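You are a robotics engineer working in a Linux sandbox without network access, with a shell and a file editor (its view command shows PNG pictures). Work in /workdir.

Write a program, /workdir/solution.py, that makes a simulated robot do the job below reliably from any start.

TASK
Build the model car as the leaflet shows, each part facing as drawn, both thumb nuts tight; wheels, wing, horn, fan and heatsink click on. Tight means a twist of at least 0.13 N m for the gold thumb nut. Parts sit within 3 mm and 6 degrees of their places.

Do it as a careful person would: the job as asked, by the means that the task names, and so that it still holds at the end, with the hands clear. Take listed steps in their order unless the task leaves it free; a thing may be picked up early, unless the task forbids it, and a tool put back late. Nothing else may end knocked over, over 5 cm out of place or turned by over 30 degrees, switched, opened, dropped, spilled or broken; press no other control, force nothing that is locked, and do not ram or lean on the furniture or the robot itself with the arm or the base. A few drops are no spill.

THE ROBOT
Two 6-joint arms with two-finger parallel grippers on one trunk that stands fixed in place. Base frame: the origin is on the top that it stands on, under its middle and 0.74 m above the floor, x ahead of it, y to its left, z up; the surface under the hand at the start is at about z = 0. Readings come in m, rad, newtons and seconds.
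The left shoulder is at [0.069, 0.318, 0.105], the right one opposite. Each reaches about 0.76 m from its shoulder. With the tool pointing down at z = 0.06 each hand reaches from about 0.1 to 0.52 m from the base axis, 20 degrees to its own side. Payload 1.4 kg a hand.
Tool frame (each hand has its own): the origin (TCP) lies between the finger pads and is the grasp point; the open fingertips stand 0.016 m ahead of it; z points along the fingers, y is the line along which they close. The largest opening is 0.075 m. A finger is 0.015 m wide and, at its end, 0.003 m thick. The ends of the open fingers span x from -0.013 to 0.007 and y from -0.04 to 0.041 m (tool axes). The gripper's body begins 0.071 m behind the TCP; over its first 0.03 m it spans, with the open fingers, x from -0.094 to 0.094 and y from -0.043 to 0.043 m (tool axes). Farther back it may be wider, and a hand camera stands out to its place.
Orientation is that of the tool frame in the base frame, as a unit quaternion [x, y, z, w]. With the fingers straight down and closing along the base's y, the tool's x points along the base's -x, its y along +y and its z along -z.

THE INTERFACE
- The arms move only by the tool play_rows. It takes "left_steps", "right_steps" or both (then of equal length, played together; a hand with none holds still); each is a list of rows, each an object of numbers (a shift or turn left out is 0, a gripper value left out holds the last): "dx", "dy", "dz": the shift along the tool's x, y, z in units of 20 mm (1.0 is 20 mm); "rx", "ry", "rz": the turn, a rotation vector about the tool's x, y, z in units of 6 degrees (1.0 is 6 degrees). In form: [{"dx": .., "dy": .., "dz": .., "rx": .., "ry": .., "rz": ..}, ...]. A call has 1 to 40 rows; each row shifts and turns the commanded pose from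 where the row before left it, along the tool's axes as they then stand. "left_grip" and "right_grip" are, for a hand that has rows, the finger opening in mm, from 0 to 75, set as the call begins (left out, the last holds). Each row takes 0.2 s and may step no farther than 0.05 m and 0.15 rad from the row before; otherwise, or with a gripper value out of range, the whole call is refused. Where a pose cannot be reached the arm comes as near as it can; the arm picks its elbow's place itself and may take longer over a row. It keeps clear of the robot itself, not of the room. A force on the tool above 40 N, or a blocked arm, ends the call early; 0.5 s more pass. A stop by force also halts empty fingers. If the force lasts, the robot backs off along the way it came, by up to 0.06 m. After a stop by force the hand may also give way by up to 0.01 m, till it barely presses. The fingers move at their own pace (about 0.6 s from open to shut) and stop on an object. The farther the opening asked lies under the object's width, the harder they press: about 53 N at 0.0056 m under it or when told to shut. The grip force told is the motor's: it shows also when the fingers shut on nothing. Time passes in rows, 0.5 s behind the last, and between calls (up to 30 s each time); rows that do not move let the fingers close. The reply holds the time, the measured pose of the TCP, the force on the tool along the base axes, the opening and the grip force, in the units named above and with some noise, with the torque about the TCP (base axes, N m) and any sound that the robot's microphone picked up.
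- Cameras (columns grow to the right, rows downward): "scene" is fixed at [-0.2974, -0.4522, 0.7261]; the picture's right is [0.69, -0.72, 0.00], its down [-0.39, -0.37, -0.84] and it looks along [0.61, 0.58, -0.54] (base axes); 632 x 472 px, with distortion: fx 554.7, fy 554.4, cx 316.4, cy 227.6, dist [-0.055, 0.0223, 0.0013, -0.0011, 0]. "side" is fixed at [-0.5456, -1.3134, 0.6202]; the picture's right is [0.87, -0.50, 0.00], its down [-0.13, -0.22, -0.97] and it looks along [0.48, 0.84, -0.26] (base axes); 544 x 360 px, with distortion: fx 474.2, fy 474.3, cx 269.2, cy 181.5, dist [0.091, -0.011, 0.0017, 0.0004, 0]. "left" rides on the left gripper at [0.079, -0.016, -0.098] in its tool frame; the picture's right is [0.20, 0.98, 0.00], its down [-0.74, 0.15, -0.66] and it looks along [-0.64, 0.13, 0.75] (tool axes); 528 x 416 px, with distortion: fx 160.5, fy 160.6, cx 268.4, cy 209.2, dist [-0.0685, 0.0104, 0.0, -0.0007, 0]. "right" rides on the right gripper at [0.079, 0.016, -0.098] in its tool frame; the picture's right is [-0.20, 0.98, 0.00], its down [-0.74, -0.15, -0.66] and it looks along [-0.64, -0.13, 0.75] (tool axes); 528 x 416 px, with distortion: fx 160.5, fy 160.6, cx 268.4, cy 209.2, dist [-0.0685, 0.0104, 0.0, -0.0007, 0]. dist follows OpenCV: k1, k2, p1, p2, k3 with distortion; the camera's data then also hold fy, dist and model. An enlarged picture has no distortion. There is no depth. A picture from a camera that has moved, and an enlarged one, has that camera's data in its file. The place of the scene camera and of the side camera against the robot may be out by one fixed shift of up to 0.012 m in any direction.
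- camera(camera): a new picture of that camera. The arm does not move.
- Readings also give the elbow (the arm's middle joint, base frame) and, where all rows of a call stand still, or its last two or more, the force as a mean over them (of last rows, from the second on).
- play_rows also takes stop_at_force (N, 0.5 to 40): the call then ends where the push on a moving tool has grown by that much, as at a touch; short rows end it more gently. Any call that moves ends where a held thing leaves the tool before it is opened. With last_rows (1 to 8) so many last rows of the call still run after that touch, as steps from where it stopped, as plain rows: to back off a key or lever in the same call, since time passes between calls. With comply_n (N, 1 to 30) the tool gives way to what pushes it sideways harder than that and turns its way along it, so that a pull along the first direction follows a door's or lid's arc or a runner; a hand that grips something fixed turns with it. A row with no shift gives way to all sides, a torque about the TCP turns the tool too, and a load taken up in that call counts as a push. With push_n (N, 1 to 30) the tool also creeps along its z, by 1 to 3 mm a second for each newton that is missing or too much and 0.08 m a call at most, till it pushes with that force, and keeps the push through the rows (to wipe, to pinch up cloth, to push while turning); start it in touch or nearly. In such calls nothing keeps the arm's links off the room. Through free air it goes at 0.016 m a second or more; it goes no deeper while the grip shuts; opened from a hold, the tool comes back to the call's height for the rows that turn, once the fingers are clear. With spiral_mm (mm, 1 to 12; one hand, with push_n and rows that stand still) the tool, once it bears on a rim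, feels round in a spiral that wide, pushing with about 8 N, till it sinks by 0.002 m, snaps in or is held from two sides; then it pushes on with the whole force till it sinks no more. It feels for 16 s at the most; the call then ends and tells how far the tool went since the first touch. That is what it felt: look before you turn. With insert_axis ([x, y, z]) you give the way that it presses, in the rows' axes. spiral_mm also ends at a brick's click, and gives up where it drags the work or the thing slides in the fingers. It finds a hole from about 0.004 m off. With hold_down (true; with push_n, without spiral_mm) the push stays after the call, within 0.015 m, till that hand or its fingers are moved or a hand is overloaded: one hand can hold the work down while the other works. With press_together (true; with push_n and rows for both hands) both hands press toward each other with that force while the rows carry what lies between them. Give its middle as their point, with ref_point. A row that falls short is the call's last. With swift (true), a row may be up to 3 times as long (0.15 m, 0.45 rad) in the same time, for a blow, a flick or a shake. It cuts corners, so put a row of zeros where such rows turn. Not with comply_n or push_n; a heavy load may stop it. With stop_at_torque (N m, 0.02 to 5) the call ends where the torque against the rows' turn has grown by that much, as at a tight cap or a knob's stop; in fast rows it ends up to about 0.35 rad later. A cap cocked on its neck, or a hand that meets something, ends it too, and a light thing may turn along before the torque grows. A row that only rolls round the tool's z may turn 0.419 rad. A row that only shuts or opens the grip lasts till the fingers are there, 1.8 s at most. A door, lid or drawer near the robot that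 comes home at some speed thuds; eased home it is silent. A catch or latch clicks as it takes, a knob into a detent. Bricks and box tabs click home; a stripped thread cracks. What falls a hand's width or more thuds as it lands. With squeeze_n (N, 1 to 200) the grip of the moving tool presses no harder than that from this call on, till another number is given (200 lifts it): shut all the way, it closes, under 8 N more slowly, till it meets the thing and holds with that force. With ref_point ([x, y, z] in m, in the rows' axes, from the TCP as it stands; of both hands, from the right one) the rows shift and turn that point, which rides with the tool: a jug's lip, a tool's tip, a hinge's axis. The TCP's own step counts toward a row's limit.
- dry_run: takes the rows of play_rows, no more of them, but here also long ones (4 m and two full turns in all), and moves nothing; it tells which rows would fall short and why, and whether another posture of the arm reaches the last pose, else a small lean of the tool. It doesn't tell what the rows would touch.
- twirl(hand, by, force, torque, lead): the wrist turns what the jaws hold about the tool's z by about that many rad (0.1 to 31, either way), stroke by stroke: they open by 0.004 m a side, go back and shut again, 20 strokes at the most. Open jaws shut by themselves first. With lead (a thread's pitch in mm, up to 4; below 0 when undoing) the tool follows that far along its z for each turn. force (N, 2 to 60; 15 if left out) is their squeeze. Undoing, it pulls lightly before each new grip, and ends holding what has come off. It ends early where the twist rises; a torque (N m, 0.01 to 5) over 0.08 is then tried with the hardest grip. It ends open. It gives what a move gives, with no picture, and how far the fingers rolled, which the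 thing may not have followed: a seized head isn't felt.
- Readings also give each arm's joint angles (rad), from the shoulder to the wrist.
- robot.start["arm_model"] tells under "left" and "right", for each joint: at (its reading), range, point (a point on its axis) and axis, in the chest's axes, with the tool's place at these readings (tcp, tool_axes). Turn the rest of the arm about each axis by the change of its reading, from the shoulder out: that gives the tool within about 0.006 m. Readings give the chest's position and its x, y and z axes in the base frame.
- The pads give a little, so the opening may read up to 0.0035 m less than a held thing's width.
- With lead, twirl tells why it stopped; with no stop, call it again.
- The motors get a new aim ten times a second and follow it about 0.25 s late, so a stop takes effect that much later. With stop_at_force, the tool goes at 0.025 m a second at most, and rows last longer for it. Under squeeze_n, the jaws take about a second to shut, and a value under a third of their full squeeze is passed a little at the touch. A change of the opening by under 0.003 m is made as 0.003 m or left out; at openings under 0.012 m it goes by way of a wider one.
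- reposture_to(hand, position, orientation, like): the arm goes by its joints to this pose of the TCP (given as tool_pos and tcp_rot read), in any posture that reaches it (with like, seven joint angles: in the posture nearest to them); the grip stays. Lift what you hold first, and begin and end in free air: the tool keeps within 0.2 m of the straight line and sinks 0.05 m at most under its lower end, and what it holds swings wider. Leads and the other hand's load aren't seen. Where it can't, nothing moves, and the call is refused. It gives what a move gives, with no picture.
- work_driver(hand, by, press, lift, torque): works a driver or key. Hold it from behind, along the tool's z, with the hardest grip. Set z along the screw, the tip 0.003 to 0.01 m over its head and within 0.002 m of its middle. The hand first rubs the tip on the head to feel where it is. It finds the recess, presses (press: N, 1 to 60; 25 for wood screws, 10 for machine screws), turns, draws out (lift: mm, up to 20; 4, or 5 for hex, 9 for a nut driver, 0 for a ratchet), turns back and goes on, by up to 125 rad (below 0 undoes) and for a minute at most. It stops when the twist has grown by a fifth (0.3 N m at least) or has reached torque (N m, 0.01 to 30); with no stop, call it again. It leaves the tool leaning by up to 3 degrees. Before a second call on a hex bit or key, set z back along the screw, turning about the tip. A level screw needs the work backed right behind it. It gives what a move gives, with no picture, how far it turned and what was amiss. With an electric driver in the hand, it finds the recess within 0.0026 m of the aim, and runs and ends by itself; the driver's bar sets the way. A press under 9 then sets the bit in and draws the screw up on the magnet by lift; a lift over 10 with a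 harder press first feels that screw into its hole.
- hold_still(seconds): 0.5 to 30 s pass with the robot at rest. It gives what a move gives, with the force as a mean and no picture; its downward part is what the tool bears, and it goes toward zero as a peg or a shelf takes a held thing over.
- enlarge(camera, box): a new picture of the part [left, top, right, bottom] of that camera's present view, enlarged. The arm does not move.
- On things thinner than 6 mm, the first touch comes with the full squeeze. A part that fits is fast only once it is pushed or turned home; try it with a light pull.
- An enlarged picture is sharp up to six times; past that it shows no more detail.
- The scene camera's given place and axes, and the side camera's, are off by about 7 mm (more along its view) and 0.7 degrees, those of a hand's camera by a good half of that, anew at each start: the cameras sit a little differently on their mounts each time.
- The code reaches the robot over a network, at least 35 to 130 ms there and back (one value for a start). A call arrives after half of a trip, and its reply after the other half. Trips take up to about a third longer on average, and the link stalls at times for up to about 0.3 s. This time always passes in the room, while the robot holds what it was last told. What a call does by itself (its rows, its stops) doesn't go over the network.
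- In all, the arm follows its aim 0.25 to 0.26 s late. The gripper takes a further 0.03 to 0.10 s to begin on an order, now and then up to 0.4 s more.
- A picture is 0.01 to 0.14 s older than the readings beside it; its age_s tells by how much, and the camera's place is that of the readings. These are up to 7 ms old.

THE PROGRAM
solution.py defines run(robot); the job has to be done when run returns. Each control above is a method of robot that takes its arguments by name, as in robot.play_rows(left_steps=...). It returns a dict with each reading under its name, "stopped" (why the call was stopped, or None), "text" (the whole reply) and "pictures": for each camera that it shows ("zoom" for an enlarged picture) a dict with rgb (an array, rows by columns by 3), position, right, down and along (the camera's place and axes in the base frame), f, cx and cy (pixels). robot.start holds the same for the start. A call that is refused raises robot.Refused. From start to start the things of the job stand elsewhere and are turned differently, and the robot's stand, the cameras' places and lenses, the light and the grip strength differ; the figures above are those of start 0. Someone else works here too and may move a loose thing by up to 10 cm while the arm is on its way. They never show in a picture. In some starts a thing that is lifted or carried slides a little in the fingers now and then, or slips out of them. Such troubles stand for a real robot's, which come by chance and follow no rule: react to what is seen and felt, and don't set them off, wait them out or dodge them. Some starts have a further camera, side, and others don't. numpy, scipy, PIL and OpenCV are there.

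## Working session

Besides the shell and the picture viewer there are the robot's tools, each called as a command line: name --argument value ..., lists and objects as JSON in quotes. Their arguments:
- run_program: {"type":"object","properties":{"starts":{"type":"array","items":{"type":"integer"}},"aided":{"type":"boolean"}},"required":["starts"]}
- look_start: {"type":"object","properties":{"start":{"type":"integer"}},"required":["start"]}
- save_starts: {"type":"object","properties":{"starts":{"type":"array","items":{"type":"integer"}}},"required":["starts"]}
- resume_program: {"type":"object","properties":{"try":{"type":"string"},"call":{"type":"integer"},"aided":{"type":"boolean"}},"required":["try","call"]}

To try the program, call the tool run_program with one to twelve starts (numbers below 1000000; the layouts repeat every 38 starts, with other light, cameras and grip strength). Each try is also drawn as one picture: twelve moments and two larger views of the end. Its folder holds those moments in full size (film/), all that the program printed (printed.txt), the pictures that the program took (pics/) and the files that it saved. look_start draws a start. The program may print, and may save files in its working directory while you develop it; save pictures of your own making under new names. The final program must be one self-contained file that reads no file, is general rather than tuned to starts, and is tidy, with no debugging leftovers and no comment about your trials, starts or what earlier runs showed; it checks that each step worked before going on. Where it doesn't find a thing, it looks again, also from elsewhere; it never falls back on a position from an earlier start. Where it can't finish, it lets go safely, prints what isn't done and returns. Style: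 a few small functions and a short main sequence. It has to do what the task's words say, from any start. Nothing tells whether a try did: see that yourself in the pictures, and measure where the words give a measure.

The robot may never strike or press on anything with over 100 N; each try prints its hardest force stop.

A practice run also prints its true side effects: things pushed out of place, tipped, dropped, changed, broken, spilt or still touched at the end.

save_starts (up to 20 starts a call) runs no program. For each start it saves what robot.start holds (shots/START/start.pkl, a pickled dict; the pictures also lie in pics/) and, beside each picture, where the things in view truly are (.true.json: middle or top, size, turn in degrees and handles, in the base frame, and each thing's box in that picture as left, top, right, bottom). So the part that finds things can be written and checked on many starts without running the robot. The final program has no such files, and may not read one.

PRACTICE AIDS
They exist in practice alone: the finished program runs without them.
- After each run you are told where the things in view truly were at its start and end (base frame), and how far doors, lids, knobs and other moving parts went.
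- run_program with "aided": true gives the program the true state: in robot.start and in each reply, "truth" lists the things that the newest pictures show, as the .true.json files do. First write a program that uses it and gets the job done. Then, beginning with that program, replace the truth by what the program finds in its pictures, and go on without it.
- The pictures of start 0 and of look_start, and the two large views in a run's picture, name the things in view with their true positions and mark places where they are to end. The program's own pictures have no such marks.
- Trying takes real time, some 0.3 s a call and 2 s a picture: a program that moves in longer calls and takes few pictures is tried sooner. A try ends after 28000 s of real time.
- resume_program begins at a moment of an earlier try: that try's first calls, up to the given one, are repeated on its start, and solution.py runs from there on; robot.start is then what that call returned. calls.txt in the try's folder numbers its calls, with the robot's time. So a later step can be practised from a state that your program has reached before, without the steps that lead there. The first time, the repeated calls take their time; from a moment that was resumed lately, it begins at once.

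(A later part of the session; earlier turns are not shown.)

```bash
cd /workdir; sed -n 283,396p dev/src/90_handle*
```

```text
        aside = unit(np.cross(up, np.cross(up, (seat - arm.tool @ arm.mount)[:3, 3])))
        target = shift(*aside * (0, 1.7, -1.7, 3.4, -3.4)[attempt] * (attempt < part.sighted)) @ seat
        line_up(cell, arm, target)
        log("  aligned", step_of(inv(target) @ arm.tool @ inv(arm.grasp)) * DEG)  #DEV
        arm.slide(target @ shift(z=part.entry - 1.5) @ arm.grasp, 2)
        arm.settle(target @ shift(z=part.entry - 1.5) @ arm.grasp, 0.7, 3, up)
        log("  entering", step_of(inv(target) @ arm.tool @ inv(arm.grasp)) * DEG)  #DEV
        arm.slide(target @ shift(z=max(part.entry - 7, part.drop - 1)) @ arm.grasp, 2)
        for forces in [5], [7, 10], None:
            if forces:
                press(arm, target[:3, 3], -up, forces)
            else:
                creep(arm, -up, 5, spiral_mm=3)
            off = measure(cell, arm, target)
            log("  pushed", off * DEG)  #DEV
            if arm.snapped or (off[2] < part.caught and norm(off[:2]) < 4):
                return
            if norm(off[:2]) > 4:
                break
        arm.restate(arm.reading)
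        arm.slide(shift(*up * (part.entry + 8 - off[2])) @ arm.tool)
    raise Trouble(f"the {part.name} doesn't enter its seat")


def touches(cell, arms, spots):
    """The ways to bring shut fingertips onto these spots, each a pose with z pointing out of a surface; the best first."""
    (tips, tilts), choices = fingertips(range(0, 80, 15), range(0, 360, 30)), []
    for arm, spot in itertools.product(arms, spots):
        postures = arm.joints(spot @ shift(z=[[4], [10], [20]]) @ tips)
        fine = ~np.isnan(postures).any((0, 2))
        rooms = arm.room(postures[:, fine], cell.scene(arm), 0)
        rooms[..., HAND_BALLS[:, 2].clip(0).nonzero()[0]] += 6
        levers = norm((arm.frames(postures[0, fine])[2] @ shift(z=-WRIST) - spot)[:, :2, 3], axis=1)
        for room, q, leaning, tip in zip(rooms.min((0, 2)), postures[0, fine], 2 * tilts[fine] + levers / 40, tips[fine]):
            choices += [Touch(leaning + 15 / room + strain(q) + (arm is not cell.busy), arm, spot, tip, q)] if room > 1.5 else []
    return sorted(choices, key=lambda choice: choice.cost)


def touch(cell, choices):
    """Brings shut fingertips to just over a spot, in the first of these ways. Gives the arm."""
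    if not choices:
        raise Trouble("the hands can't get at a place to press")
    _, arm, spot, tip, _ = choices[0]
    log("  touch", arm.name, spot[:3, 3], np.degrees(np.arccos(-tip[2, 2])), choices[0].cost)  #DEV
    cell.approach(arm, spot @ shift(z=12) @ tip, spot[:3, 2], 0)
    cell.sight(arm, arm.picture(spot[:3, 3], 90))
    arm.slide(spot @ shift(z=6) @ tip, 4)
    arm.settle(spot @ shift(z=6) @ tip, 1, 4, spot[:3, 2])
    return arm


def counterholds(cell, spot):
    """The ways for the left hand to hold the front of the car down that leave the right one room to get at a spot."""
    (left, right), found = cell.arms, []
    choices = touches(cell, [left], [shift(-25, 80, DECK), shift(0, 140, DECK), shift(-28, 25, DECK + 28), shift(31, 14, DECK + 17)])
    others = touches(cell, [right], [spot])[:60]
    for choice in choices[:300] if others else ():
        rooms = right.room(np.array([other.posture for other in others]), list(zip(LIMBS, left.frames(choice.posture))), 0).min(1)
        if rooms.max() > 4:
            found.append(choice._replace(cost=choice.cost + min(other.cost + 40 / room for other, room in zip(others, rooms) if room > 4)))
    return sorted(found, key=lambda choice: choice.cost)


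def lift_off(cell, arm, up):
    arm.restate(arm.reading)
    arm.slide(shift(*15 * up) @ arm.tool)
    cell.withdraw(arm, up)


def fingertip(arm):
    return carry(arm.tool, [(3.5, 0, 16)])[0]


def poke(cell, part):
    """Presses a part home with a fingertip; behind the stand, the left hand keeps the car from tipping. Tells whether it clicked."""
    (left, right), up = cell.arms, part.seat[:3, 2]
    spot, tipping = part.seat @ shift(z=2.5 if part.name == "wing" else part.body.high[2]), part.seat[1, 3] < STAND_END and part.fastening
    cell.withdraw(cell.busy, up)
    if tipping:
        left.holding = touch(cell, counterholds(cell, spot)).q
        for force in 4, 10, 20:
            left.bear(fingertip(left), -force * UP)
    try:
        arm = touch(cell, touches(cell, [right] if tipping else cell.arms, [spot]))
        arm.slide(shift(*-5 * up) @ arm.tool, 3)
        press(arm, fingertip(arm), -up, CLICKING if part.fastening else (5, 10))
        lift_off(cell, arm, up)
    finally:
        if tipping:
            left.bear(fingertip(left), -8 * UP)
            lift_off(cell, left, UP)
            left.holding = left.q
            with suppress(Trouble):
                cell.travel(right, HOME)
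            left.holding, cell.busy = None, left
    return arm.snapped


def pinch_pose(cell, part):
    """The arm and the pose for a pinch: the outer finger slants so that its tip, not its blade, meets the wheel."""
    out, choices = part.seat[0, 2], []
    grids = np.meshgrid(rad(np.arange(-90, 91, 3)), rad([90, -90]), rad([13, 10, 7, 4, 1]), [-2.5, 0, 2.5])
    leans, flips, slants, asides = (np.ravel(grid) for grid in grids)
    tools = (shift(out * 47, part.seat[1, 3], AXLE) @ turn("x", leans) @ shift(z=3.8) @ turn("y", np.pi + out * slants)
             @ shift(-24.5 * out) @ turn("z", flips) @ shift(asides - 3, 0, -16))
    for arm in cell.arms:
        postures = arm.joints(tools @ shift(z=[[-2], [-12], [-24]]))
        fine = ~np.isnan(postures).any((0, 2))
        rooms = arm.room(postures[:, fine], cell.scene(arm), 56).min((0, 2))
        costs = tools[fine, 2, 2] + 4 / np.maximum(rooms, 0.01) + strain(postures[0, fine]) + np.abs(asides[fine]) / 4 + 60 * (slants[fine] - rad(10)) ** 2
        choices += [(cost + (arm is not cell.busy), arm, tool) for cost, tool in zip(costs, tools[fine]) if cost < 20]
    if not choices:
        raise Trouble("the hands can't get round the wheel")
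    _, arm, tool = min(choices, key=lambda choice: choice[0])
```

```bash
cd /workdir; cat dev/src/60_cell* dev/src/20_kin*
```

```text
# ---------------------------------------------------------------- the bench as the robot knows it

TRUNK = Body(rod(0, 0, 62, 0, 65, "skip") + rod(0, 0, 40, 65, 700, "skip"))
FOOT = Body(box(-35, 0, 84, 212, 0, 10, "skip") + box(-30, 0, 94, 176, 0, 57, "skip") + box(-28, 0, 100, 70, 0, 108, "skip"))
WORKING = np.array([0, 0.45, 1.3, 1.4, 0, 0])
LIFTS = [(-8, 0, 4), (0, -10, 4), (-16, 0, 8), (-20, 12, 4), (-12, -12, 12), (-30, 10, 10), (-40, 25, 0), (-35, 0, 20)]


class Cell:
    def __init__(self, robot):
        self.robot, self.arms, self.parts = robot, [Arm(robot, "left"), Arm(robot, "right")], kit()
        self.strap = next(part for part in self.parts if part.name == "strap")
        self.random, self.mounts, self.bench, self.rod_rack, self.busy = np.random.default_rng(0), HERE, HERE, HERE, None

    def robot_body(self):
        return [(TRUNK, self.mounts)] + [(FOOT, arm.base @ shift(*arm.flaws[:2], -arm.foot[2, 3])) for arm in self.arms]

    def scene(self, arm, *without):
        """Everything that an arm could run into or that could be in its view, but these parts."""
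        other = self.arms[arm is self.arms[0]]
        parts = [(part.body, part.pose) for part in self.parts if part.pose is not None and part not in without and part is not arm.load]
        return [(TABLE, HERE), (CHASSIS, HERE), (RACKS, self.bench), (ROD_RACK, self.rod_rack), (ROOM, self.bench), *self.robot_body(), *other.bulk(), *parts]

    def view(self, arm, *without):
        """The scene, with the arm's own hand and load."""
        load = [(arm.load.body, arm.tool @ inv(arm.grasp))] if arm.load and arm.load not in without else []
        return self.scene(arm, *without) + [arm.hand()] + load

    def route(self, arm, goal, opening, extra=(), margin=14.0):
        """Postures by which an arm gets to a goal without touching anything; with a smaller margin if it has to be."""
        scene, load = self.scene(arm) + list(extra), arm.cargo()
        ends = np.array([arm.q, goal])
        spare, places = arm.room(ends, scene, opening, load), arm.frames(ends)[3]

        def free(start, end):
            postures = np.linspace(start, end, 3 + int(np.abs(end - start) @ (550, 550, 400, 250, 200, 130) / 20))
            far, turned = gap(places[:, None], arm.frames(postures)[3])
            allowed = np.minimum(spare, spare.min(1, keepdims=True) + 4)[:, None] - 1 + 0.2 * (far + turned)[..., None]
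            return (arm.room(postures, scene, opening, load) > np.minimum(allowed.min(0), margin)).all()

        if free(*ends):
            return [goal]
        trees = [[arm.q]], [[goal]]
        for attempt, side in itertools.product(range(70), (0, 1)):
            if attempt < len(LIFTS):
                path, step = trees[side][0], np.r_[0, rad(LIFTS[attempt]), 0, 0]
            else:
                path = trees[side][self.random.integers(len(trees[side]))]
                step = (HOME - path[-1]) * self.random.uniform(0, 0.5, 6) + self.random.normal(0, 0.15, 6)
            path = path + [np.clip(path[-1] + step, LOWEST + 0.03, HIGHEST - 0.03)]
            if free(*path[-2:]):
                trees[side].append(path)
                for other in sorted(trees[1 - side], key=lambda other: norm(other[-1] - path[-1]))[:4]:
                    if free(path[-1], other[-1]):
                        return (other + path[::-1] if side else path + other[::-1])[1:]
        if margin < 4:
            raise Trouble(f"no free way for the {arm.name} arm")
        return self.route(arm, goal, opening, extra, margin - 5.5)

    def make_way(self, arm):
        """Sends the other arm home, unless it holds the car down."""
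        other = self.arms[arm is self.arms[0]]
        if np.abs(other.q - HOME).max() > 0.1 and other.holding is None:
            other.swing(self.route(other, HOME, other.opening))

    def travel(self, arm, goal, opening=None, extra=()):
        self.make_way(arm)
        self.busy, width = arm, arm.width if opening is None else max(arm.width, opening)
        arm.swing(self.route(arm, goal, width, extra), opening)

    def roomy(self, arm, tool, way, opening):
        """The first pose along a way at which the hand and its load are well clear of everything, or else the best."""
        tools = shift(*np.outer(way, range(0, 60, 6))) @ tool
        postures = arm.joints(tools, -0.02)
        count = np.argmax(np.r_[np.isnan(postures[:, 0]), True])
        if not count:
            return tool
        rooms = arm.room(postures[:count], self.scene(arm), opening, arm.cargo()).min(1)
        rooms[np.minimum.accumulate(rooms) < min(1, rooms[0] - 2)] = -np.inf
        return tools[np.argmax(np.minimum(rooms, 13) - np.arange(count) / 9)]

    def approach(self, arm, tool, way, opening=None):
        """Takes the hand to a pose, at last straight against a way."""
        start = self.roomy(arm, tool, way, arm.width if opening is None else opening)
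        self.travel(arm, arm.nearest(start), opening)
        if gap(start, tool)[0] > 1 and not arm.slide(tool) and gap(arm.tool, tool)[0] > 12:
            raise Trouble(f"the {arm.name} arm was stopped on its way")

    def withdraw(self, arm, way):
        goal = self.roomy(arm, arm.tool, way, arm.width)
        if gap(arm.tool, goal)[0] > 1:
            arm.slide(goal)

    def back_off(self, arm):
        """Takes the empty hand away from what it was at: back along its fingers, then up."""
        self.withdraw(arm, -arm.tool[:3, 2])
        self.withdraw(arm, UP)

    def sight(self, arm, picture, roughly=False):
        """Sets a picture's pose right by the chassis in it, and lets the arm learn from that."""
        others, guesses = [entry for entry in self.view(arm) if entry[0] is not CHASSIS], [HERE]
        if roughly:
            eye = picture.pose
            tipped = [eye @ turn("x", angle) @ inv(eye) for angle in rad([0, 3.5, -3.5])[:1 if arm.sightings else 3]]
            guesses += [pose for _, pose in search(picture, CHASSIS, tipped, 20 if arm.sightings else 45, others[:1])]
        doubt = arm.camera_doubt() * 2
        pose, told, share = max((fit(picture, CHASSIS, guess, doubt, others, (3, 2, 1) if roughly else (2, 1)) for guess in guesses),
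                                key=lambda result: result[2])
        log("  sight", arm.name, share, "tcp off", step_of(inv(arm.tool) @ inv(pose) @ arm.tool) * DEG)  #DEV
        if roughly or share < 0.38: show("sight", picture, CHASSIS, pose, others)  #DEV
        if share < 0.38 and not roughly:
            guesses = [HERE] + [pose for _, pose in search(picture, CHASSIS, turn("z", rad([0, -2, 2, -4, 4, -6, 6])), 22, others)[:3]]
            needed, wider = max(0.48, share + 0.18), doubt + spread(3, 4, 0, 0, 0, 1)
            pose, told, share = max((fit(picture, CHASSIS, guess, wider, others, (4, 2, 1)) for guess in guesses), key=lambda result: result[2])
            log("  PUSHED?", share, step_of(pose) * DEG)  #DEV
            if share < needed:
                return
            self.follow(shift(*pose[:2, 3]) @ turn("z", step_of(pose)[5]))
        if share > (0.45 if roughly else 0.38):
            picture.pose = inv(pose) @ picture.pose
            arm.learn(picture.pose, told)

    def follow(self, pose):
        """Takes the world frame along with the chassis, which has been pushed to a pose."""
        self.mounts, self.bench, self.rod_rack = inv(pose) @ np.array([self.mounts, self.bench, self.rod_rack])
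        for arm in self.arms:
            arm.base = inv(pose) @ arm.base
            arm.allow_for_play(2)
        for part in self.parts:
            if part.pose is not None and not part.placed:
                part.pose = inv(pose) @ part.pose

    def viewpoints(self, arm, targets, reach, floor, count=25, ceiling=np.inf):
        """Free postures, with all of the arm above some floor and its camera under some ceiling, from which the camera is
        aimed at one of these points; and which of the points it then sees."""
        draw, n = self.random.uniform, 1500 if np.isinf(ceiling) else 15000
        aims = targets[self.random.integers(len(targets), size=n)]
        heading = np.arctan2(*(aims - arm.base[:3, 3]).T[1::-1])
        tools = turn("z", heading) @ turn("y", rad(draw(115, 195, n))) @ turn("x", rad(draw(-40, 40, n))) @ turn("z", rad(draw(-100, 100, n)))
        cameras = tools @ arm.mount
        rays = unit(np.c_[draw(-0.3, 0.3, n), draw(-0.8, -0.4, n), np.ones(n)]) * draw(*reach, (n, 1))
        tools[:, :3, 3] = aims - cameras[:, :3, 3] - np.einsum("nij,nj->ni", cameras[:, :3, :3], rays)
        postures = arm.joints(tools[(tools @ arm.mount)[:, 2, 3] < ceiling])
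        postures = postures[~np.isnan(postures[:, 0])][:10 * count]
        scene = self.scene(arm)
        postures = postures[arm.room(postures, scene + [layer(floor)], 75).min(1, initial=20) >= 19][:count]
        hand, found = Body(fingers(75) + PALM), []
        for q in postures:
            tool = arm.frames(q)[3]
            found.append((q, visible(Picture(arm.lens, tool @ arm.mount), targets, scene + [(hand, tool)], 1.3 * reach[1])))
        return found


def layer(height):
    """The space up to some height, to keep out of while it is not known what lies on the bench."""
    return Body(box(0, 0, 2000, 3000, 0, height, "skip")), HERE


def visible(picture, points, scene, reach):
    rays = points - picture.pose[:3, 3]
    seen = picture.inside(picture.pixels(points), 18) & (norm(rays, axis=1) < reach) & (unit(rays) @ picture.pose[:3, 2] > 0.45)
    seen[seen] = cast(scene, picture.pose[:3, 3], rays[seen])[0] > 0.99
    return seen


def chassis_in(data):
    """Where a picture shows the chassis in the base frame, and how clearly."""
    picture, table = Picture(data, camera_pose(data)), [(TABLE, shift(400))]
    guesses = [shift(x, y) for x in (280, 400) for y in range(-240, 601, 120)]
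    found = [entry for guess in guesses for entry in search(picture, CHASSIS, [guess], 70, table)]
    fits = [fit(picture, CHASSIS, pose, spread(12, 12, 6, 0.6, 0.6, 2), table, (3, 2, 1)) for _, pose in sorted(found, key=lambda entry: -entry[0])[:3]]
    return max(((share, pose) for pose, _, share in fits), key=lambda entry: entry[0], default=(0, HERE))


def get_bearings(cell):
    """Folds the arms, finds the chassis, and lets each arm learn its flaws by looking at it from many postures."""
    share, pose = chassis_in(cell.robot.start["pictures"]["scene"])
    for arm in cell.arms:
        arm.swing([arm.q + rad([0, -12, -2, 0, 0, 0]), np.r_[arm.q[0], HOME[1:]], HOME], 75)
    for camera in cell.robot.start["pictures"]:
        if share < 0.33:
            share, pose = chassis_in(cell.robot.camera(camera=camera)["pictures"][camera])
    log("chassis", share, step_of(pose) * DEG)  #DEV
    if share < 0.33:
        raise Trouble("the chassis is nowhere to be seen")
    cell.mounts = inv(shift(*pose[:2, 3]) @ turn("z", step_of(pose)[5]))
    for arm in cell.arms:
        arm.base = cell.mounts @ arm.foot
    marks = np.array([(x, y, DECK + 9.0) for x in (-45, 0, 45) for y in range(-180, 181, 45)])
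    for arm in cell.arms:
        arm.base, steady = cell.mounts @ arm.foot, False
        for _ in range(12):
            floor = 85 if arm.sightings else 125
            views = cell.viewpoints(arm, marks, (190 if arm.sightings else 260, max(330, norm(arm.base[:2, 3]) - 300)), floor)
            if not views or len(arm.sightings) >= 7:
                break
            q = max(views, key=lambda view: view[1].sum() * min([2.5] + [norm((view[0] - old[0]) * (2, 1, 1, 1, 2, 1)) for old in arm.sightings]))[0]
            cell.travel(arm, q, extra=[layer(floor - 20)])
            steady = steady or arm.find_fingers()
            cell.sight(arm, arm.picture(np.array([0, 0, DECK]), 140), roughly=len(arm.sightings) < 4)
        cell.mounts = shift(*(arm.frames(WORKING)[3] - arm.base @ links(WORKING)[3])[:2, 3]) @ cell.mounts
        log("mounts", step_of(inv(cell.mounts)) * DEG)  #DEV
        log("flaws", arm.name, arm.flaws * np.r_[DEG, DEG, [57.3] * 9])  #DEV


# ---------------------------------------------------------------- the arm's links

SHOULDER, UPPER, FORE, CRANK, WRIST = 20.0, 264.0, 252.24, 0.2402, 74.0
TOOL = shift(44.0, 0, 166.3)
LOWEST = np.array([-2.0, -1.536, 0.4, -1.536, -1.536, -2.059])
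HIGHEST = np.array([2.0, 2.059, 3.054, 1.536, 1.536, 2.059])


def links(q):
    """Frames of the upper arm, the forearm, the wrist and the tool, from the arm's foot."""
    q = np.moveaxis(np.asarray(q), -1, 0)
    upper = turn("z", q[0]) @ shift(SHOULDER) @ turn("y", q[1])
    fore = upper @ shift(z=UPPER) @ turn("y", q[2] - CRANK)
    wrist = fore @ shift(z=FORE) @ turn("y", q[3] + CRANK) @ shift(z=WRIST)
    return upper, fore, wrist, wrist @ turn("x", q[4]) @ turn("z", q[5]) @ TOOL


def solve(tool):
    """Joint angles for tool poses given from the arm's foot; NaN where they are too far away."""
    centre = (tool @ inv(TOOL))[..., :3, 3]
    swing = np.arctan2(centre[..., 1], centre[..., 0])
    rot = turn("z", -swing) @ tool
    pitch = np.arctan2(rot[..., 0, 2], rot[..., 2, 2]) % (2 * np.pi)
    out = norm(centre[..., :2], axis=-1) - SHOULDER - WRIST * np.sin(pitch)
    up = centre[..., 2] - WRIST * np.cos(pitch)
    cosine = (out ** 2 + up ** 2 - UPPER ** 2 - FORE ** 2) / (2 * UPPER * FORE)
    bend = np.arccos(np.where(np.abs(cosine) < 1, cosine, np.nan))
    lean = np.arctan2(out, up) - np.arctan2(FORE * np.sin(bend), UPPER + FORE * np.cos(bend))
    return np.stack([swing, lean, bend + CRANK, pitch - lean - bend - CRANK, -np.arcsin(np.clip(rot[..., 1, 2], -1, 1)),
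                     np.arctan2(rot[..., 1, 0], rot[..., 1, 1])], -1)
```

```bash
cd /workdir; cat dev/src/50_arm*
```

```text
# ---------------------------------------------------------------- the arms

FINGER = [(16, -1, 7, -0.2, 2.9), (-7.2, -24.5, 6, 0.3, 7.1), (-55.6, -69, 7.8, 3.9, 25.3)]  # z, x from, x to, y from, y to
PALM = box(-44, 0, 104, 118, -86, -56, "skip") + rod(-44, 0, 32, -185, -86, "skip")
WRIST_BALLS = np.array([(-65, 0, 0, 46), (0, 0, -20, 42), (-40, 0, -60, 46), (0, 0, -74, 48)])
FORE_BALLS = np.array([(0, 0, 0, 55), (-35, 0, 45, 55), (-25, 0, 100, 48), (-15, 0, 150, 45), (-8, 0, 200, 45)])
UPPER_BALLS = np.array([(0, 0, 150, 45), (0, 0, 210, 48)])
HOME = np.array([0, -0.6, 1.3, 1.15, 0, 0])
FLAWS = np.r_[25, 20, 10, rad([0.6, 1, 1.5]), 1.5, 1, 2.5, rad([0.5] * 3), rad([0.7, 0.7, 4, 0.8, 2.5]), rad([0.3, 0.2, 0.3, 0.3])]
BASE, HAND, OFFSETS, SAGGING = slice(0, 6), slice(6, 12), slice(12, 17), slice(17, 21)
STIFFNESS = np.array([80, 80, 80, 10, 10, 10])  # N m/rad
DRAG = np.array([2, 6, 4.5, 5, 3.5, 3]) / 1000  # how far friction keeps each joint behind its command
SAG, PLAY, JITTER = rad([0.45, 0.05, 0.3, -0.4]), rad(0.12), spread(0.3, 0.3, 0.3, 0.08, 0.08, 0.08)


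def fingers(opening, paint="skip"):
    rings = [np.array([(x0, y0, z), (x1, y0, z), (x1, y1, z), (x0, y1, z)]) + (0, opening / 2, 0) for z, x0, x1, y0, y1 in FINGER]
    return [Solid(a * (1, side, 1), b * (1, side, 1), paint) for a, b in zip(rings, rings[1:]) for side in (1, -1)]


def hand_balls():
    """Balls that fill the hand: x, y, z, radius, and how each follows the opening."""
    balls = []
    for z in 14.4, 10, 4, -3, -12, -23, -36, -50:
        x0, x1, y0, y1 = (np.interp(-z, -np.array(FINGER)[:, 0], np.array(FINGER)[:, k]) for k in range(1, 5))
        radius = (y1 - y0) / 2
        for x in np.linspace(x0 + radius, x1 - radius, 2 + int((x1 - x0) / (3 * radius + 3))):
            balls += [(x, side * (y0 + radius), z, radius + 0.03 * (14 - z), side / 2) for side in (1, -1)]
    balls += [(x, y, -74, 18, 0) for x in (-83, -57, -32, -7) for y in (-32, 0, 32)]
    balls += [(-44, 0, z, 35, 0) for z in (-105, -140)] + [(83, 0, -103, 22, 0), (50, 0, -118, 19, 0), (15, 0, -118, 19, 0)]
    return np.array(balls)


HAND_BALLS = hand_balls()


def hand_at(opening, balls=HAND_BALLS):
    return balls[:, :3] + np.multiply.outer(opening, np.outer(balls[:, 4], (0, 1, 0)))


def camera_pose(data):
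    pose = shift(*1000 * np.asarray(data["position"]))
    pose[:3, :3] = Rotation.from_matrix(np.c_[data["right"], data["down"], data["along"]]).as_matrix()
    return pose


LIMBS = [Body(solids) for solids in (box(0, 0, 100, 100, -40, UPPER + 50, "skip"), box(-20, 0, 130, 100, -50, FORE + 45, "skip"),
                                     box(-30, 0, 160, 90, -120, 45, "skip"), PALM + fingers(20) + box(50, 0, 110, 70, -135, -80, "skip"))]


class Arm:
    """One arm. Its readings are off, so it keeps a model of its flaws that it learns from pictures of the chassis."""

    def __init__(self, robot, name):
        self.robot, self.name, self.sign = robot, name, np.array([-1, 1, 1, 1, -1, -1] if name == "left" else [1] * 6)
        axes = 1000 * (np.array(robot.start["arm_model"][name]["point"]) + robot.start["chest position"])
        self.foot = self.base = shift(*axes[0, :2], axes[1, 2])
        self.trim, self.holding, self.snapped, self.held, self.felt = HERE, None, False, 0.0, None
        self.q, self.slack, self.load, self.grasp, self.shunned = np.zeros(6), 0.0, None, None, []
        self.take(robot.start)
        self.command, self.opening = self.reading, self.width
        self.mount = inv(self.foot @ self.reading) @ camera_pose(robot.start["pictures"][name])
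        self.lens = {key: value for key, value in robot.start["pictures"][name].items()}
        self.flaws, self.doubt, self.sightings = np.zeros(len(FLAWS)), np.diag(FLAWS ** 2), []
        self.belief = self.flaws, inv(self.doubt)
        self.balls = HAND_BALLS.copy()
        self.balls[-3:, 1] = self.mount[1, 3] * np.array([1, 0.6, 0.3])

    def take(self, reply):
        """Takes over the readings of a reply."""
        angles = (np.array(reply[self.name + "_joint angles"])[[0, 1, 3, 4, 5, 6]] - [0, 0, 0, 0, np.pi / 2, 0]) * self.sign
        self.reading = links(angles)[3]
        self.reading[:3, 3] = 1000 * np.array(reply[self.name + "_tool_pos"]) - self.foot[:3, 3]
        q = solve(self.reading)
        q = q if np.abs(q - angles).max() < 0.004 else angles
        self.slack, self.q = np.clip(self.slack - (q[0] - self.q[0]), -PLAY, PLAY), q
        self.reply, self.width = reply, 1000 * reply[self.name + "_width"]
        for sound in re.findall(r"\b(snap|pop)\b", reply.get("text", "")):
            self.snapped = sound == "snap"

    # ---- where things truly are

    @staticmethod
    def errors(q, flaws):
        """True joint angles less their readings: fixed offsets, and the sag under the arm's weight."""
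        upper, fore, wrist, tool = links(q)
        elbow, heel, hand = (norm(frame[..., :2, 3], axis=-1) for frame in (fore, wrist @ shift(z=-WRIST), tool @ shift(-44, 0, -90)))
        loads = np.stack([(hand + 0.8 * heel + 0.8 * elbow) / 1000, (hand + 0.8 * heel - 1.8 * elbow) / 500, (hand - heel) / 150,
                          np.sin(q[..., 4])], -1)
        return np.r_[0, flaws[OFFSETS]] + loads * (SAG + flaws[SAGGING]) @ np.eye(4, 6, 1)

    def frames(self, q, flaws=None):
        """The links and the tool in the world, at these readings."""
        flaws = self.flaws if flaws is None else flaws
        *frames, tool = (self.trim @ self.base @ motion(flaws[BASE]) @ frame for frame in links(q + self.errors(q, flaws)))
        return *frames, tool @ motion(flaws[HAND])

    def joints(self, tool, margin=0.01):
        """The readings at which the tool is truly at these poses; NaN where it can't get."""
        true = solve(inv(self.trim @ self.base @ motion(self.flaws[BASE])) @ tool @ inv(motion(self.flaws[HAND])))
        q = true - self.errors(true - np.r_[0, self.flaws[OFFSETS]], self.flaws)
        return np.where(((q > LOWEST + margin) & (q < HIGHEST - margin)).all(-1, keepdims=True), q, np.nan)

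    def nearest(self, tool):
        """The readings that bring the tool to a pose or, if that is just out of reach, close to it."""
        q = self.joints(tool, -0.25)
        if not np.isnan(q[0]):
            found = least_squares(lambda q: step_of(inv(tool) @ self.frames(q)[3]) * (1, 1, 1, 50, 50, 50),
                                  np.clip(q, LOWEST + 0.011, HIGHEST - 0.011), bounds=(LOWEST + 0.01, HIGHEST - 0.01), max_nfev=8)
            if norm(found.fun) < 6:
                return found.x
        raise Trouble(f"the {self.name} arm can't reach that far")

    @property
    def posture(self):
        return self.q + [self.slack, 0, 0, 0, 0, 0]

    @property
    def tool(self):
        return self.frames(self.posture)[3]

    def sensitivity(self, q):
        """How each flaw moves the camera, in the world's axes."""
        back = inv(self.frames(q)[3])
        return np.stack([step_of(self.frames(q, self.flaws + 1e-4 * probe)[3] @ back) / 1e-4 for probe in np.eye(len(FLAWS))], -1)

    def camera_doubt(self):
        slopes, to_world = self.sensitivity(self.posture), adjoint(self.tool @ self.mount)
        return slopes @ self.doubt @ slopes.T + to_world @ JITTER @ to_world.T

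    def learn(self, camera, told):
        """Adds where a picture shows the camera to be, and fits the flaws to all such pictures."""
        self.trim, to_world = HERE, adjoint(camera)
        self.sightings.append((self.posture, camera, inv(inv(told + 1e-9 * np.eye(6)) + to_world @ JITTER @ to_world.T)))
        postures, cameras, trusts = (np.array(column) for column in zip(*self.sightings))
        slopes, (believed, trust) = self.sensitivity(postures), self.belief
        for round_ in range(4):
            misses = step_of(cameras @ inv(self.frames(postures)[3] @ self.mount))
            weights = trusts / (1 + np.einsum("ni,nij,nj->n", misses, trusts, misses) / 12 * (round_ > 0))[:, None, None]
            weighted = slopes.swapaxes(1, 2) @ weights
            self.doubt = inv((weighted @ slopes).sum(0) + trust)
            self.flaws = self.flaws + self.doubt @ (np.einsum("nij,nj->i", weighted, misses) - trust @ (self.flaws - believed))
        self.trim = camera @ inv(self.tool @ self.mount)

    def allow_for_play(self, times=1):
        """Sums up the pictures so far, and allows that the chassis has since shifted on its stand."""
        into_base = adjoint(inv(self.base))
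        self.doubt[BASE, BASE] += times ** 2 * into_base @ spread(0.7, 1.2, 0, 0, 0, 0.25) @ into_base.T
        self.belief, self.sightings = (self.flaws, inv(self.doubt)), []

    def room(self, q, scene, opening, load=np.zeros((0, 3))):
        """How far each ball of the hand, of its load (points in the tool's frame) and of the arm stays from a scene."""
        upper, fore, wrist, tool = self.frames(q)
        groups = [(tool, hand_at(opening, self.balls), self.balls[:, 3]), (tool, load, np.full(load.shape[-2], 0.5))]
        groups += [(frame, balls[:, :3], balls[:, 3]) for frame, balls in ((wrist, WRIST_BALLS), (fore, FORE_BALLS), (upper, UPPER_BALLS))]
        centres = np.concatenate([carry(frame, points) for frame, points, _ in groups], -2)
        radii, held = np.concatenate([radii for _, _, radii in groups]), len(self.balls) + load.shape[-2]
        room = clearance(scene, centres, radii)
        local = carry(inv(upper), centres[..., :held, :])
        local[..., 2] -= np.clip(local[..., 2], 0, UPPER)
        room[..., :held] = np.minimum(room[..., :held], norm(local, axis=-1) - radii[:held] - np.select([radii[:held] < 15, radii[:held] == 22], [56, 53], 44))
        return room

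    def cargo(self):
        return carry(inv(self.grasp), self.load.skin) if self.load else np.zeros((0, 3))

    def bulk(self):
        """The arm where it rests while the other one works."""
        return zip(LIMBS, self.frames(HOME if self.holding is None else self.holding))

    def hand(self):
        """What the hand hides from its own camera."""
        return Body(fingers(self.width) + PALM), self.tool

    # ---- moving

    def rows(self, poses):
        steps = step_of(inv(np.r_[[self.command], poses[:-1]]) @ poses) / np.repeat([20, rad(6)], 3)
        return {self.name + "_steps": [dict(zip(("dx", "dy", "dz", "rx", "ry", "rz"), map(float, step))) for step in steps]}

    def allows(self, tool):
        """Whether the robot's own guard lets the hand come to a pose."""
        q = self.joints(tool)
        above = np.r_[q[0], HOME[1:]]
        postures = np.r_[np.linspace(self.q, above, 9)[1:], np.linspace(above, q, 9)[1:]]
        return "last pose" not in self.robot.dry_run(**self.rows(links(postures)[3]))["text"]

    def play(self, postures, grip=None, **options):
        """Plays rows through these readings. Tells whether they all ran."""
        poses = links(np.array(postures))[3] if len(postures) else self.command[None]
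        poses = np.concatenate([straight(last, pose, 48, 8.4) for last, pose in zip([self.command, *poses], poses)])
        if grip is not None:
            self.opening = options[self.name + "_grip"] = float(np.clip(grip, 0, 75))
        for chunk in np.array_split(poses, 1 + (len(poses) - 1) // 40):
            before = self.q  #DEV
            try:
                self.take(self.robot.play_rows(**self.rows(chunk), **options))
            except self.robot.Refused as refusal:
                raise Trouble(refusal) from refusal
            self.command = chunk[-1]
            note_reply(self, options, before, chunk)  #DEV
            halted = self.reply["stopped"] or "out of reach" in self.reply["text"]
            if halted:
                self.command = self.reading
            if self.load and self.width < self.held / 2:
                part, self.load = self.load, None
                part.lose(self.tool[:3, 3])
                raise Trouble(f"the {part.name} has slipped out of the fingers")
            if halted:
                return False
        return True

    def through(self, corners):
        """Postures, a row apart, that lead by the joints from the command through these corners."""
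        postures, last = [], solve(self.command)
        for corner in corners:
            samples = links(np.linspace(last, corner, 11))[3]
            far, turned = gap(samples[:-1], samples[1:])
            count = 1 + int(10 * max(far.max() / 32, turned.max() / 7.5))
            postures += [*np.linspace(last, corner, count + 1)[1:], corner]
            last = corner
        return postures

    def swing(self, corners, grip=None):
        self.trim = HERE
        if not self.play(self.through(corners)[:-1], grip):
            raise Trouble(f"the {self.name} arm was stopped on its way")
        self.restate(self.command)

    def loaded(self, q, spot, force):
        """The command at which the soft joints, held at a posture, press a spot of the tool's frame with just that force.
        The force is slanted where it would be too much for the wrist."""
        points = carry(self.frames(q + np.eye(7, 6, -1) / 1000)[3], [spot])[:, 0]
        yields = (points[1:] - points[0]) / STIFFNESS[:, None]
        excess = yields[3] @ force - np.clip(yields[3] @ force, -0.15, 0.15)
        return np.clip(q + yields @ (force - excess * yields[3] / (yields[3] @ yields[3])), LOWEST + 0.01, HIGHEST - 0.01)

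    def bear(self, point, force):
        return self.play(self.through([self.loaded(self.q, carry(inv(self.tool), [point])[0], force)]))

    def restate(self, command):
        """Gives a pose close by outright: rows only add to the last command, and a push or a stop shifts that."""
        pose = self.foot @ command
        try:
            self.take(self.robot.reposture_to(hand=self.name, position=list(pose[:3, 3] / 1000), like=self.reply[self.name + "_joint angles"],
                                              orientation=list(Rotation.from_matrix(pose[:3, :3]).as_quat())))
            self.command = command
        except self.robot.Refused as refusal:
            log("  REFUSED", refusal)  #DEV
            self.command = self.reading

    def line(self, goal, pace):
        tools = straight(self.tool, goal, pace, 4)
        return np.array([self.nearest(tool) if np.isnan(q[0]) else q for tool, q in zip(tools, self.joints(tools))])

    def slide(self, goal, pace=10.0, **options):
        postures = self.line(goal, pace)
        return self.play(postures + DRAG * np.clip((postures[-1] - self.q) / 0.004, -1, 1), **options)

    def settle(self, goal, within=0.5, tries=8, free=(0, 0, 1)):
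        """Nudges the command till the joints' friction has let the tool come to a pose; along one way it may be further off."""
        for _ in range(tries):
            miss = (self.tool - goal)[:3, 3]
            note_settle(self, goal)  #DEV
            if norm(miss - 0.6 * (miss @ free) * np.array(free)) < within and gap(self.tool, goal)[1] < 0.6 + within:
                return
            target = self.line(goal, 100)[-1]
            if not self.play([target + 0.7 * (solve(self.command) - target) + 0.7 * np.clip(target - self.posture, -0.02, 0.02)]):
                return

    def ease(self, goal, pace=9.0):
        """Goes to a pose by stages, so that the hand doesn't stray, nor press on if something is in its way."""
        for tool in straight(self.tool, goal, pace, 4):
            self.slide(tool, 4.5)
            if gap(self.tool, tool)[0] > 3.5: log("    ease", (self.tool - tool)[:3, 3])  #DEV
            if gap(self.tool, tool)[0] > max(13 if self.load else 9, (norm(self.reading[:2, 3]) / 177) ** 2):
                raise Trouble(f"something is in the way of the {self.name} hand")
            self.settle(tool, 1.2, 2, (0, 0, 0))

    def grip(self, opening, **options):
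        self.play([], opening, **options)

    # ---- seeing

    def picture(self, point=None, radius=None):
        """A picture from the hand; with a point, an enlarged one of the ball round it."""
        camera = self.tool @ self.mount
        if point is None:
            return Picture(self.robot.camera(camera=self.name)["pictures"][self.name], camera)
        wide = Picture(self.lens, camera)
        corners = wide.pixels(point + radius * unit(np.array(list(itertools.product((-1, 0, 1), repeat=3)))))
        zoom = np.clip((wide.size / (np.ptp(corners, axis=0) + 1)).min(), 1.1, 5)
        corner = np.clip((corners.min(0) + corners.max(0) - wide.size / zoom) / 2, 0, wide.size - wide.size / zoom)
        frame = [int(value) for value in np.r_[corner, corner + wide.size / zoom]]
        return Picture(self.robot.enlarge(camera=self.name, box=frame)["pictures"]["zoom"], camera)

    def find_fingers(self):
        """Corrects the camera's place on the hand by where it sees the open fingers."""
        picture, body = self.picture(carry(self.tool, [(0, 0, -4)])[0], 42), Body(fingers(self.width, "black"))
        backdrop = (Body(box(0, 0, 2000, 2000, 200, 210, "table")), self.tool)
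        guesses = [fit(picture, body, self.tool @ shift(*offset), spread(5, 5, 5, 0.03, 0.03, 0.03), [backdrop], (4, 2))[0]
                   for offset in np.r_[5 * np.eye(3), -5 * np.eye(3)]]
        pose, _, share = max((fit(picture, body, guess, spread(2, 2, 2, 0.2, 0.2, 0.2), [backdrop], (1, 1)) for guess in guesses),
                             key=lambda result: result[2])
        log("fingers", self.name, share, step_of(inv(self.tool) @ pose) * DEG); show("fingers", picture, body, pose, [backdrop])  #DEV
        if share > 0.4:
            self.mount = inv(pose) @ picture.pose
        return share > 0.4
```

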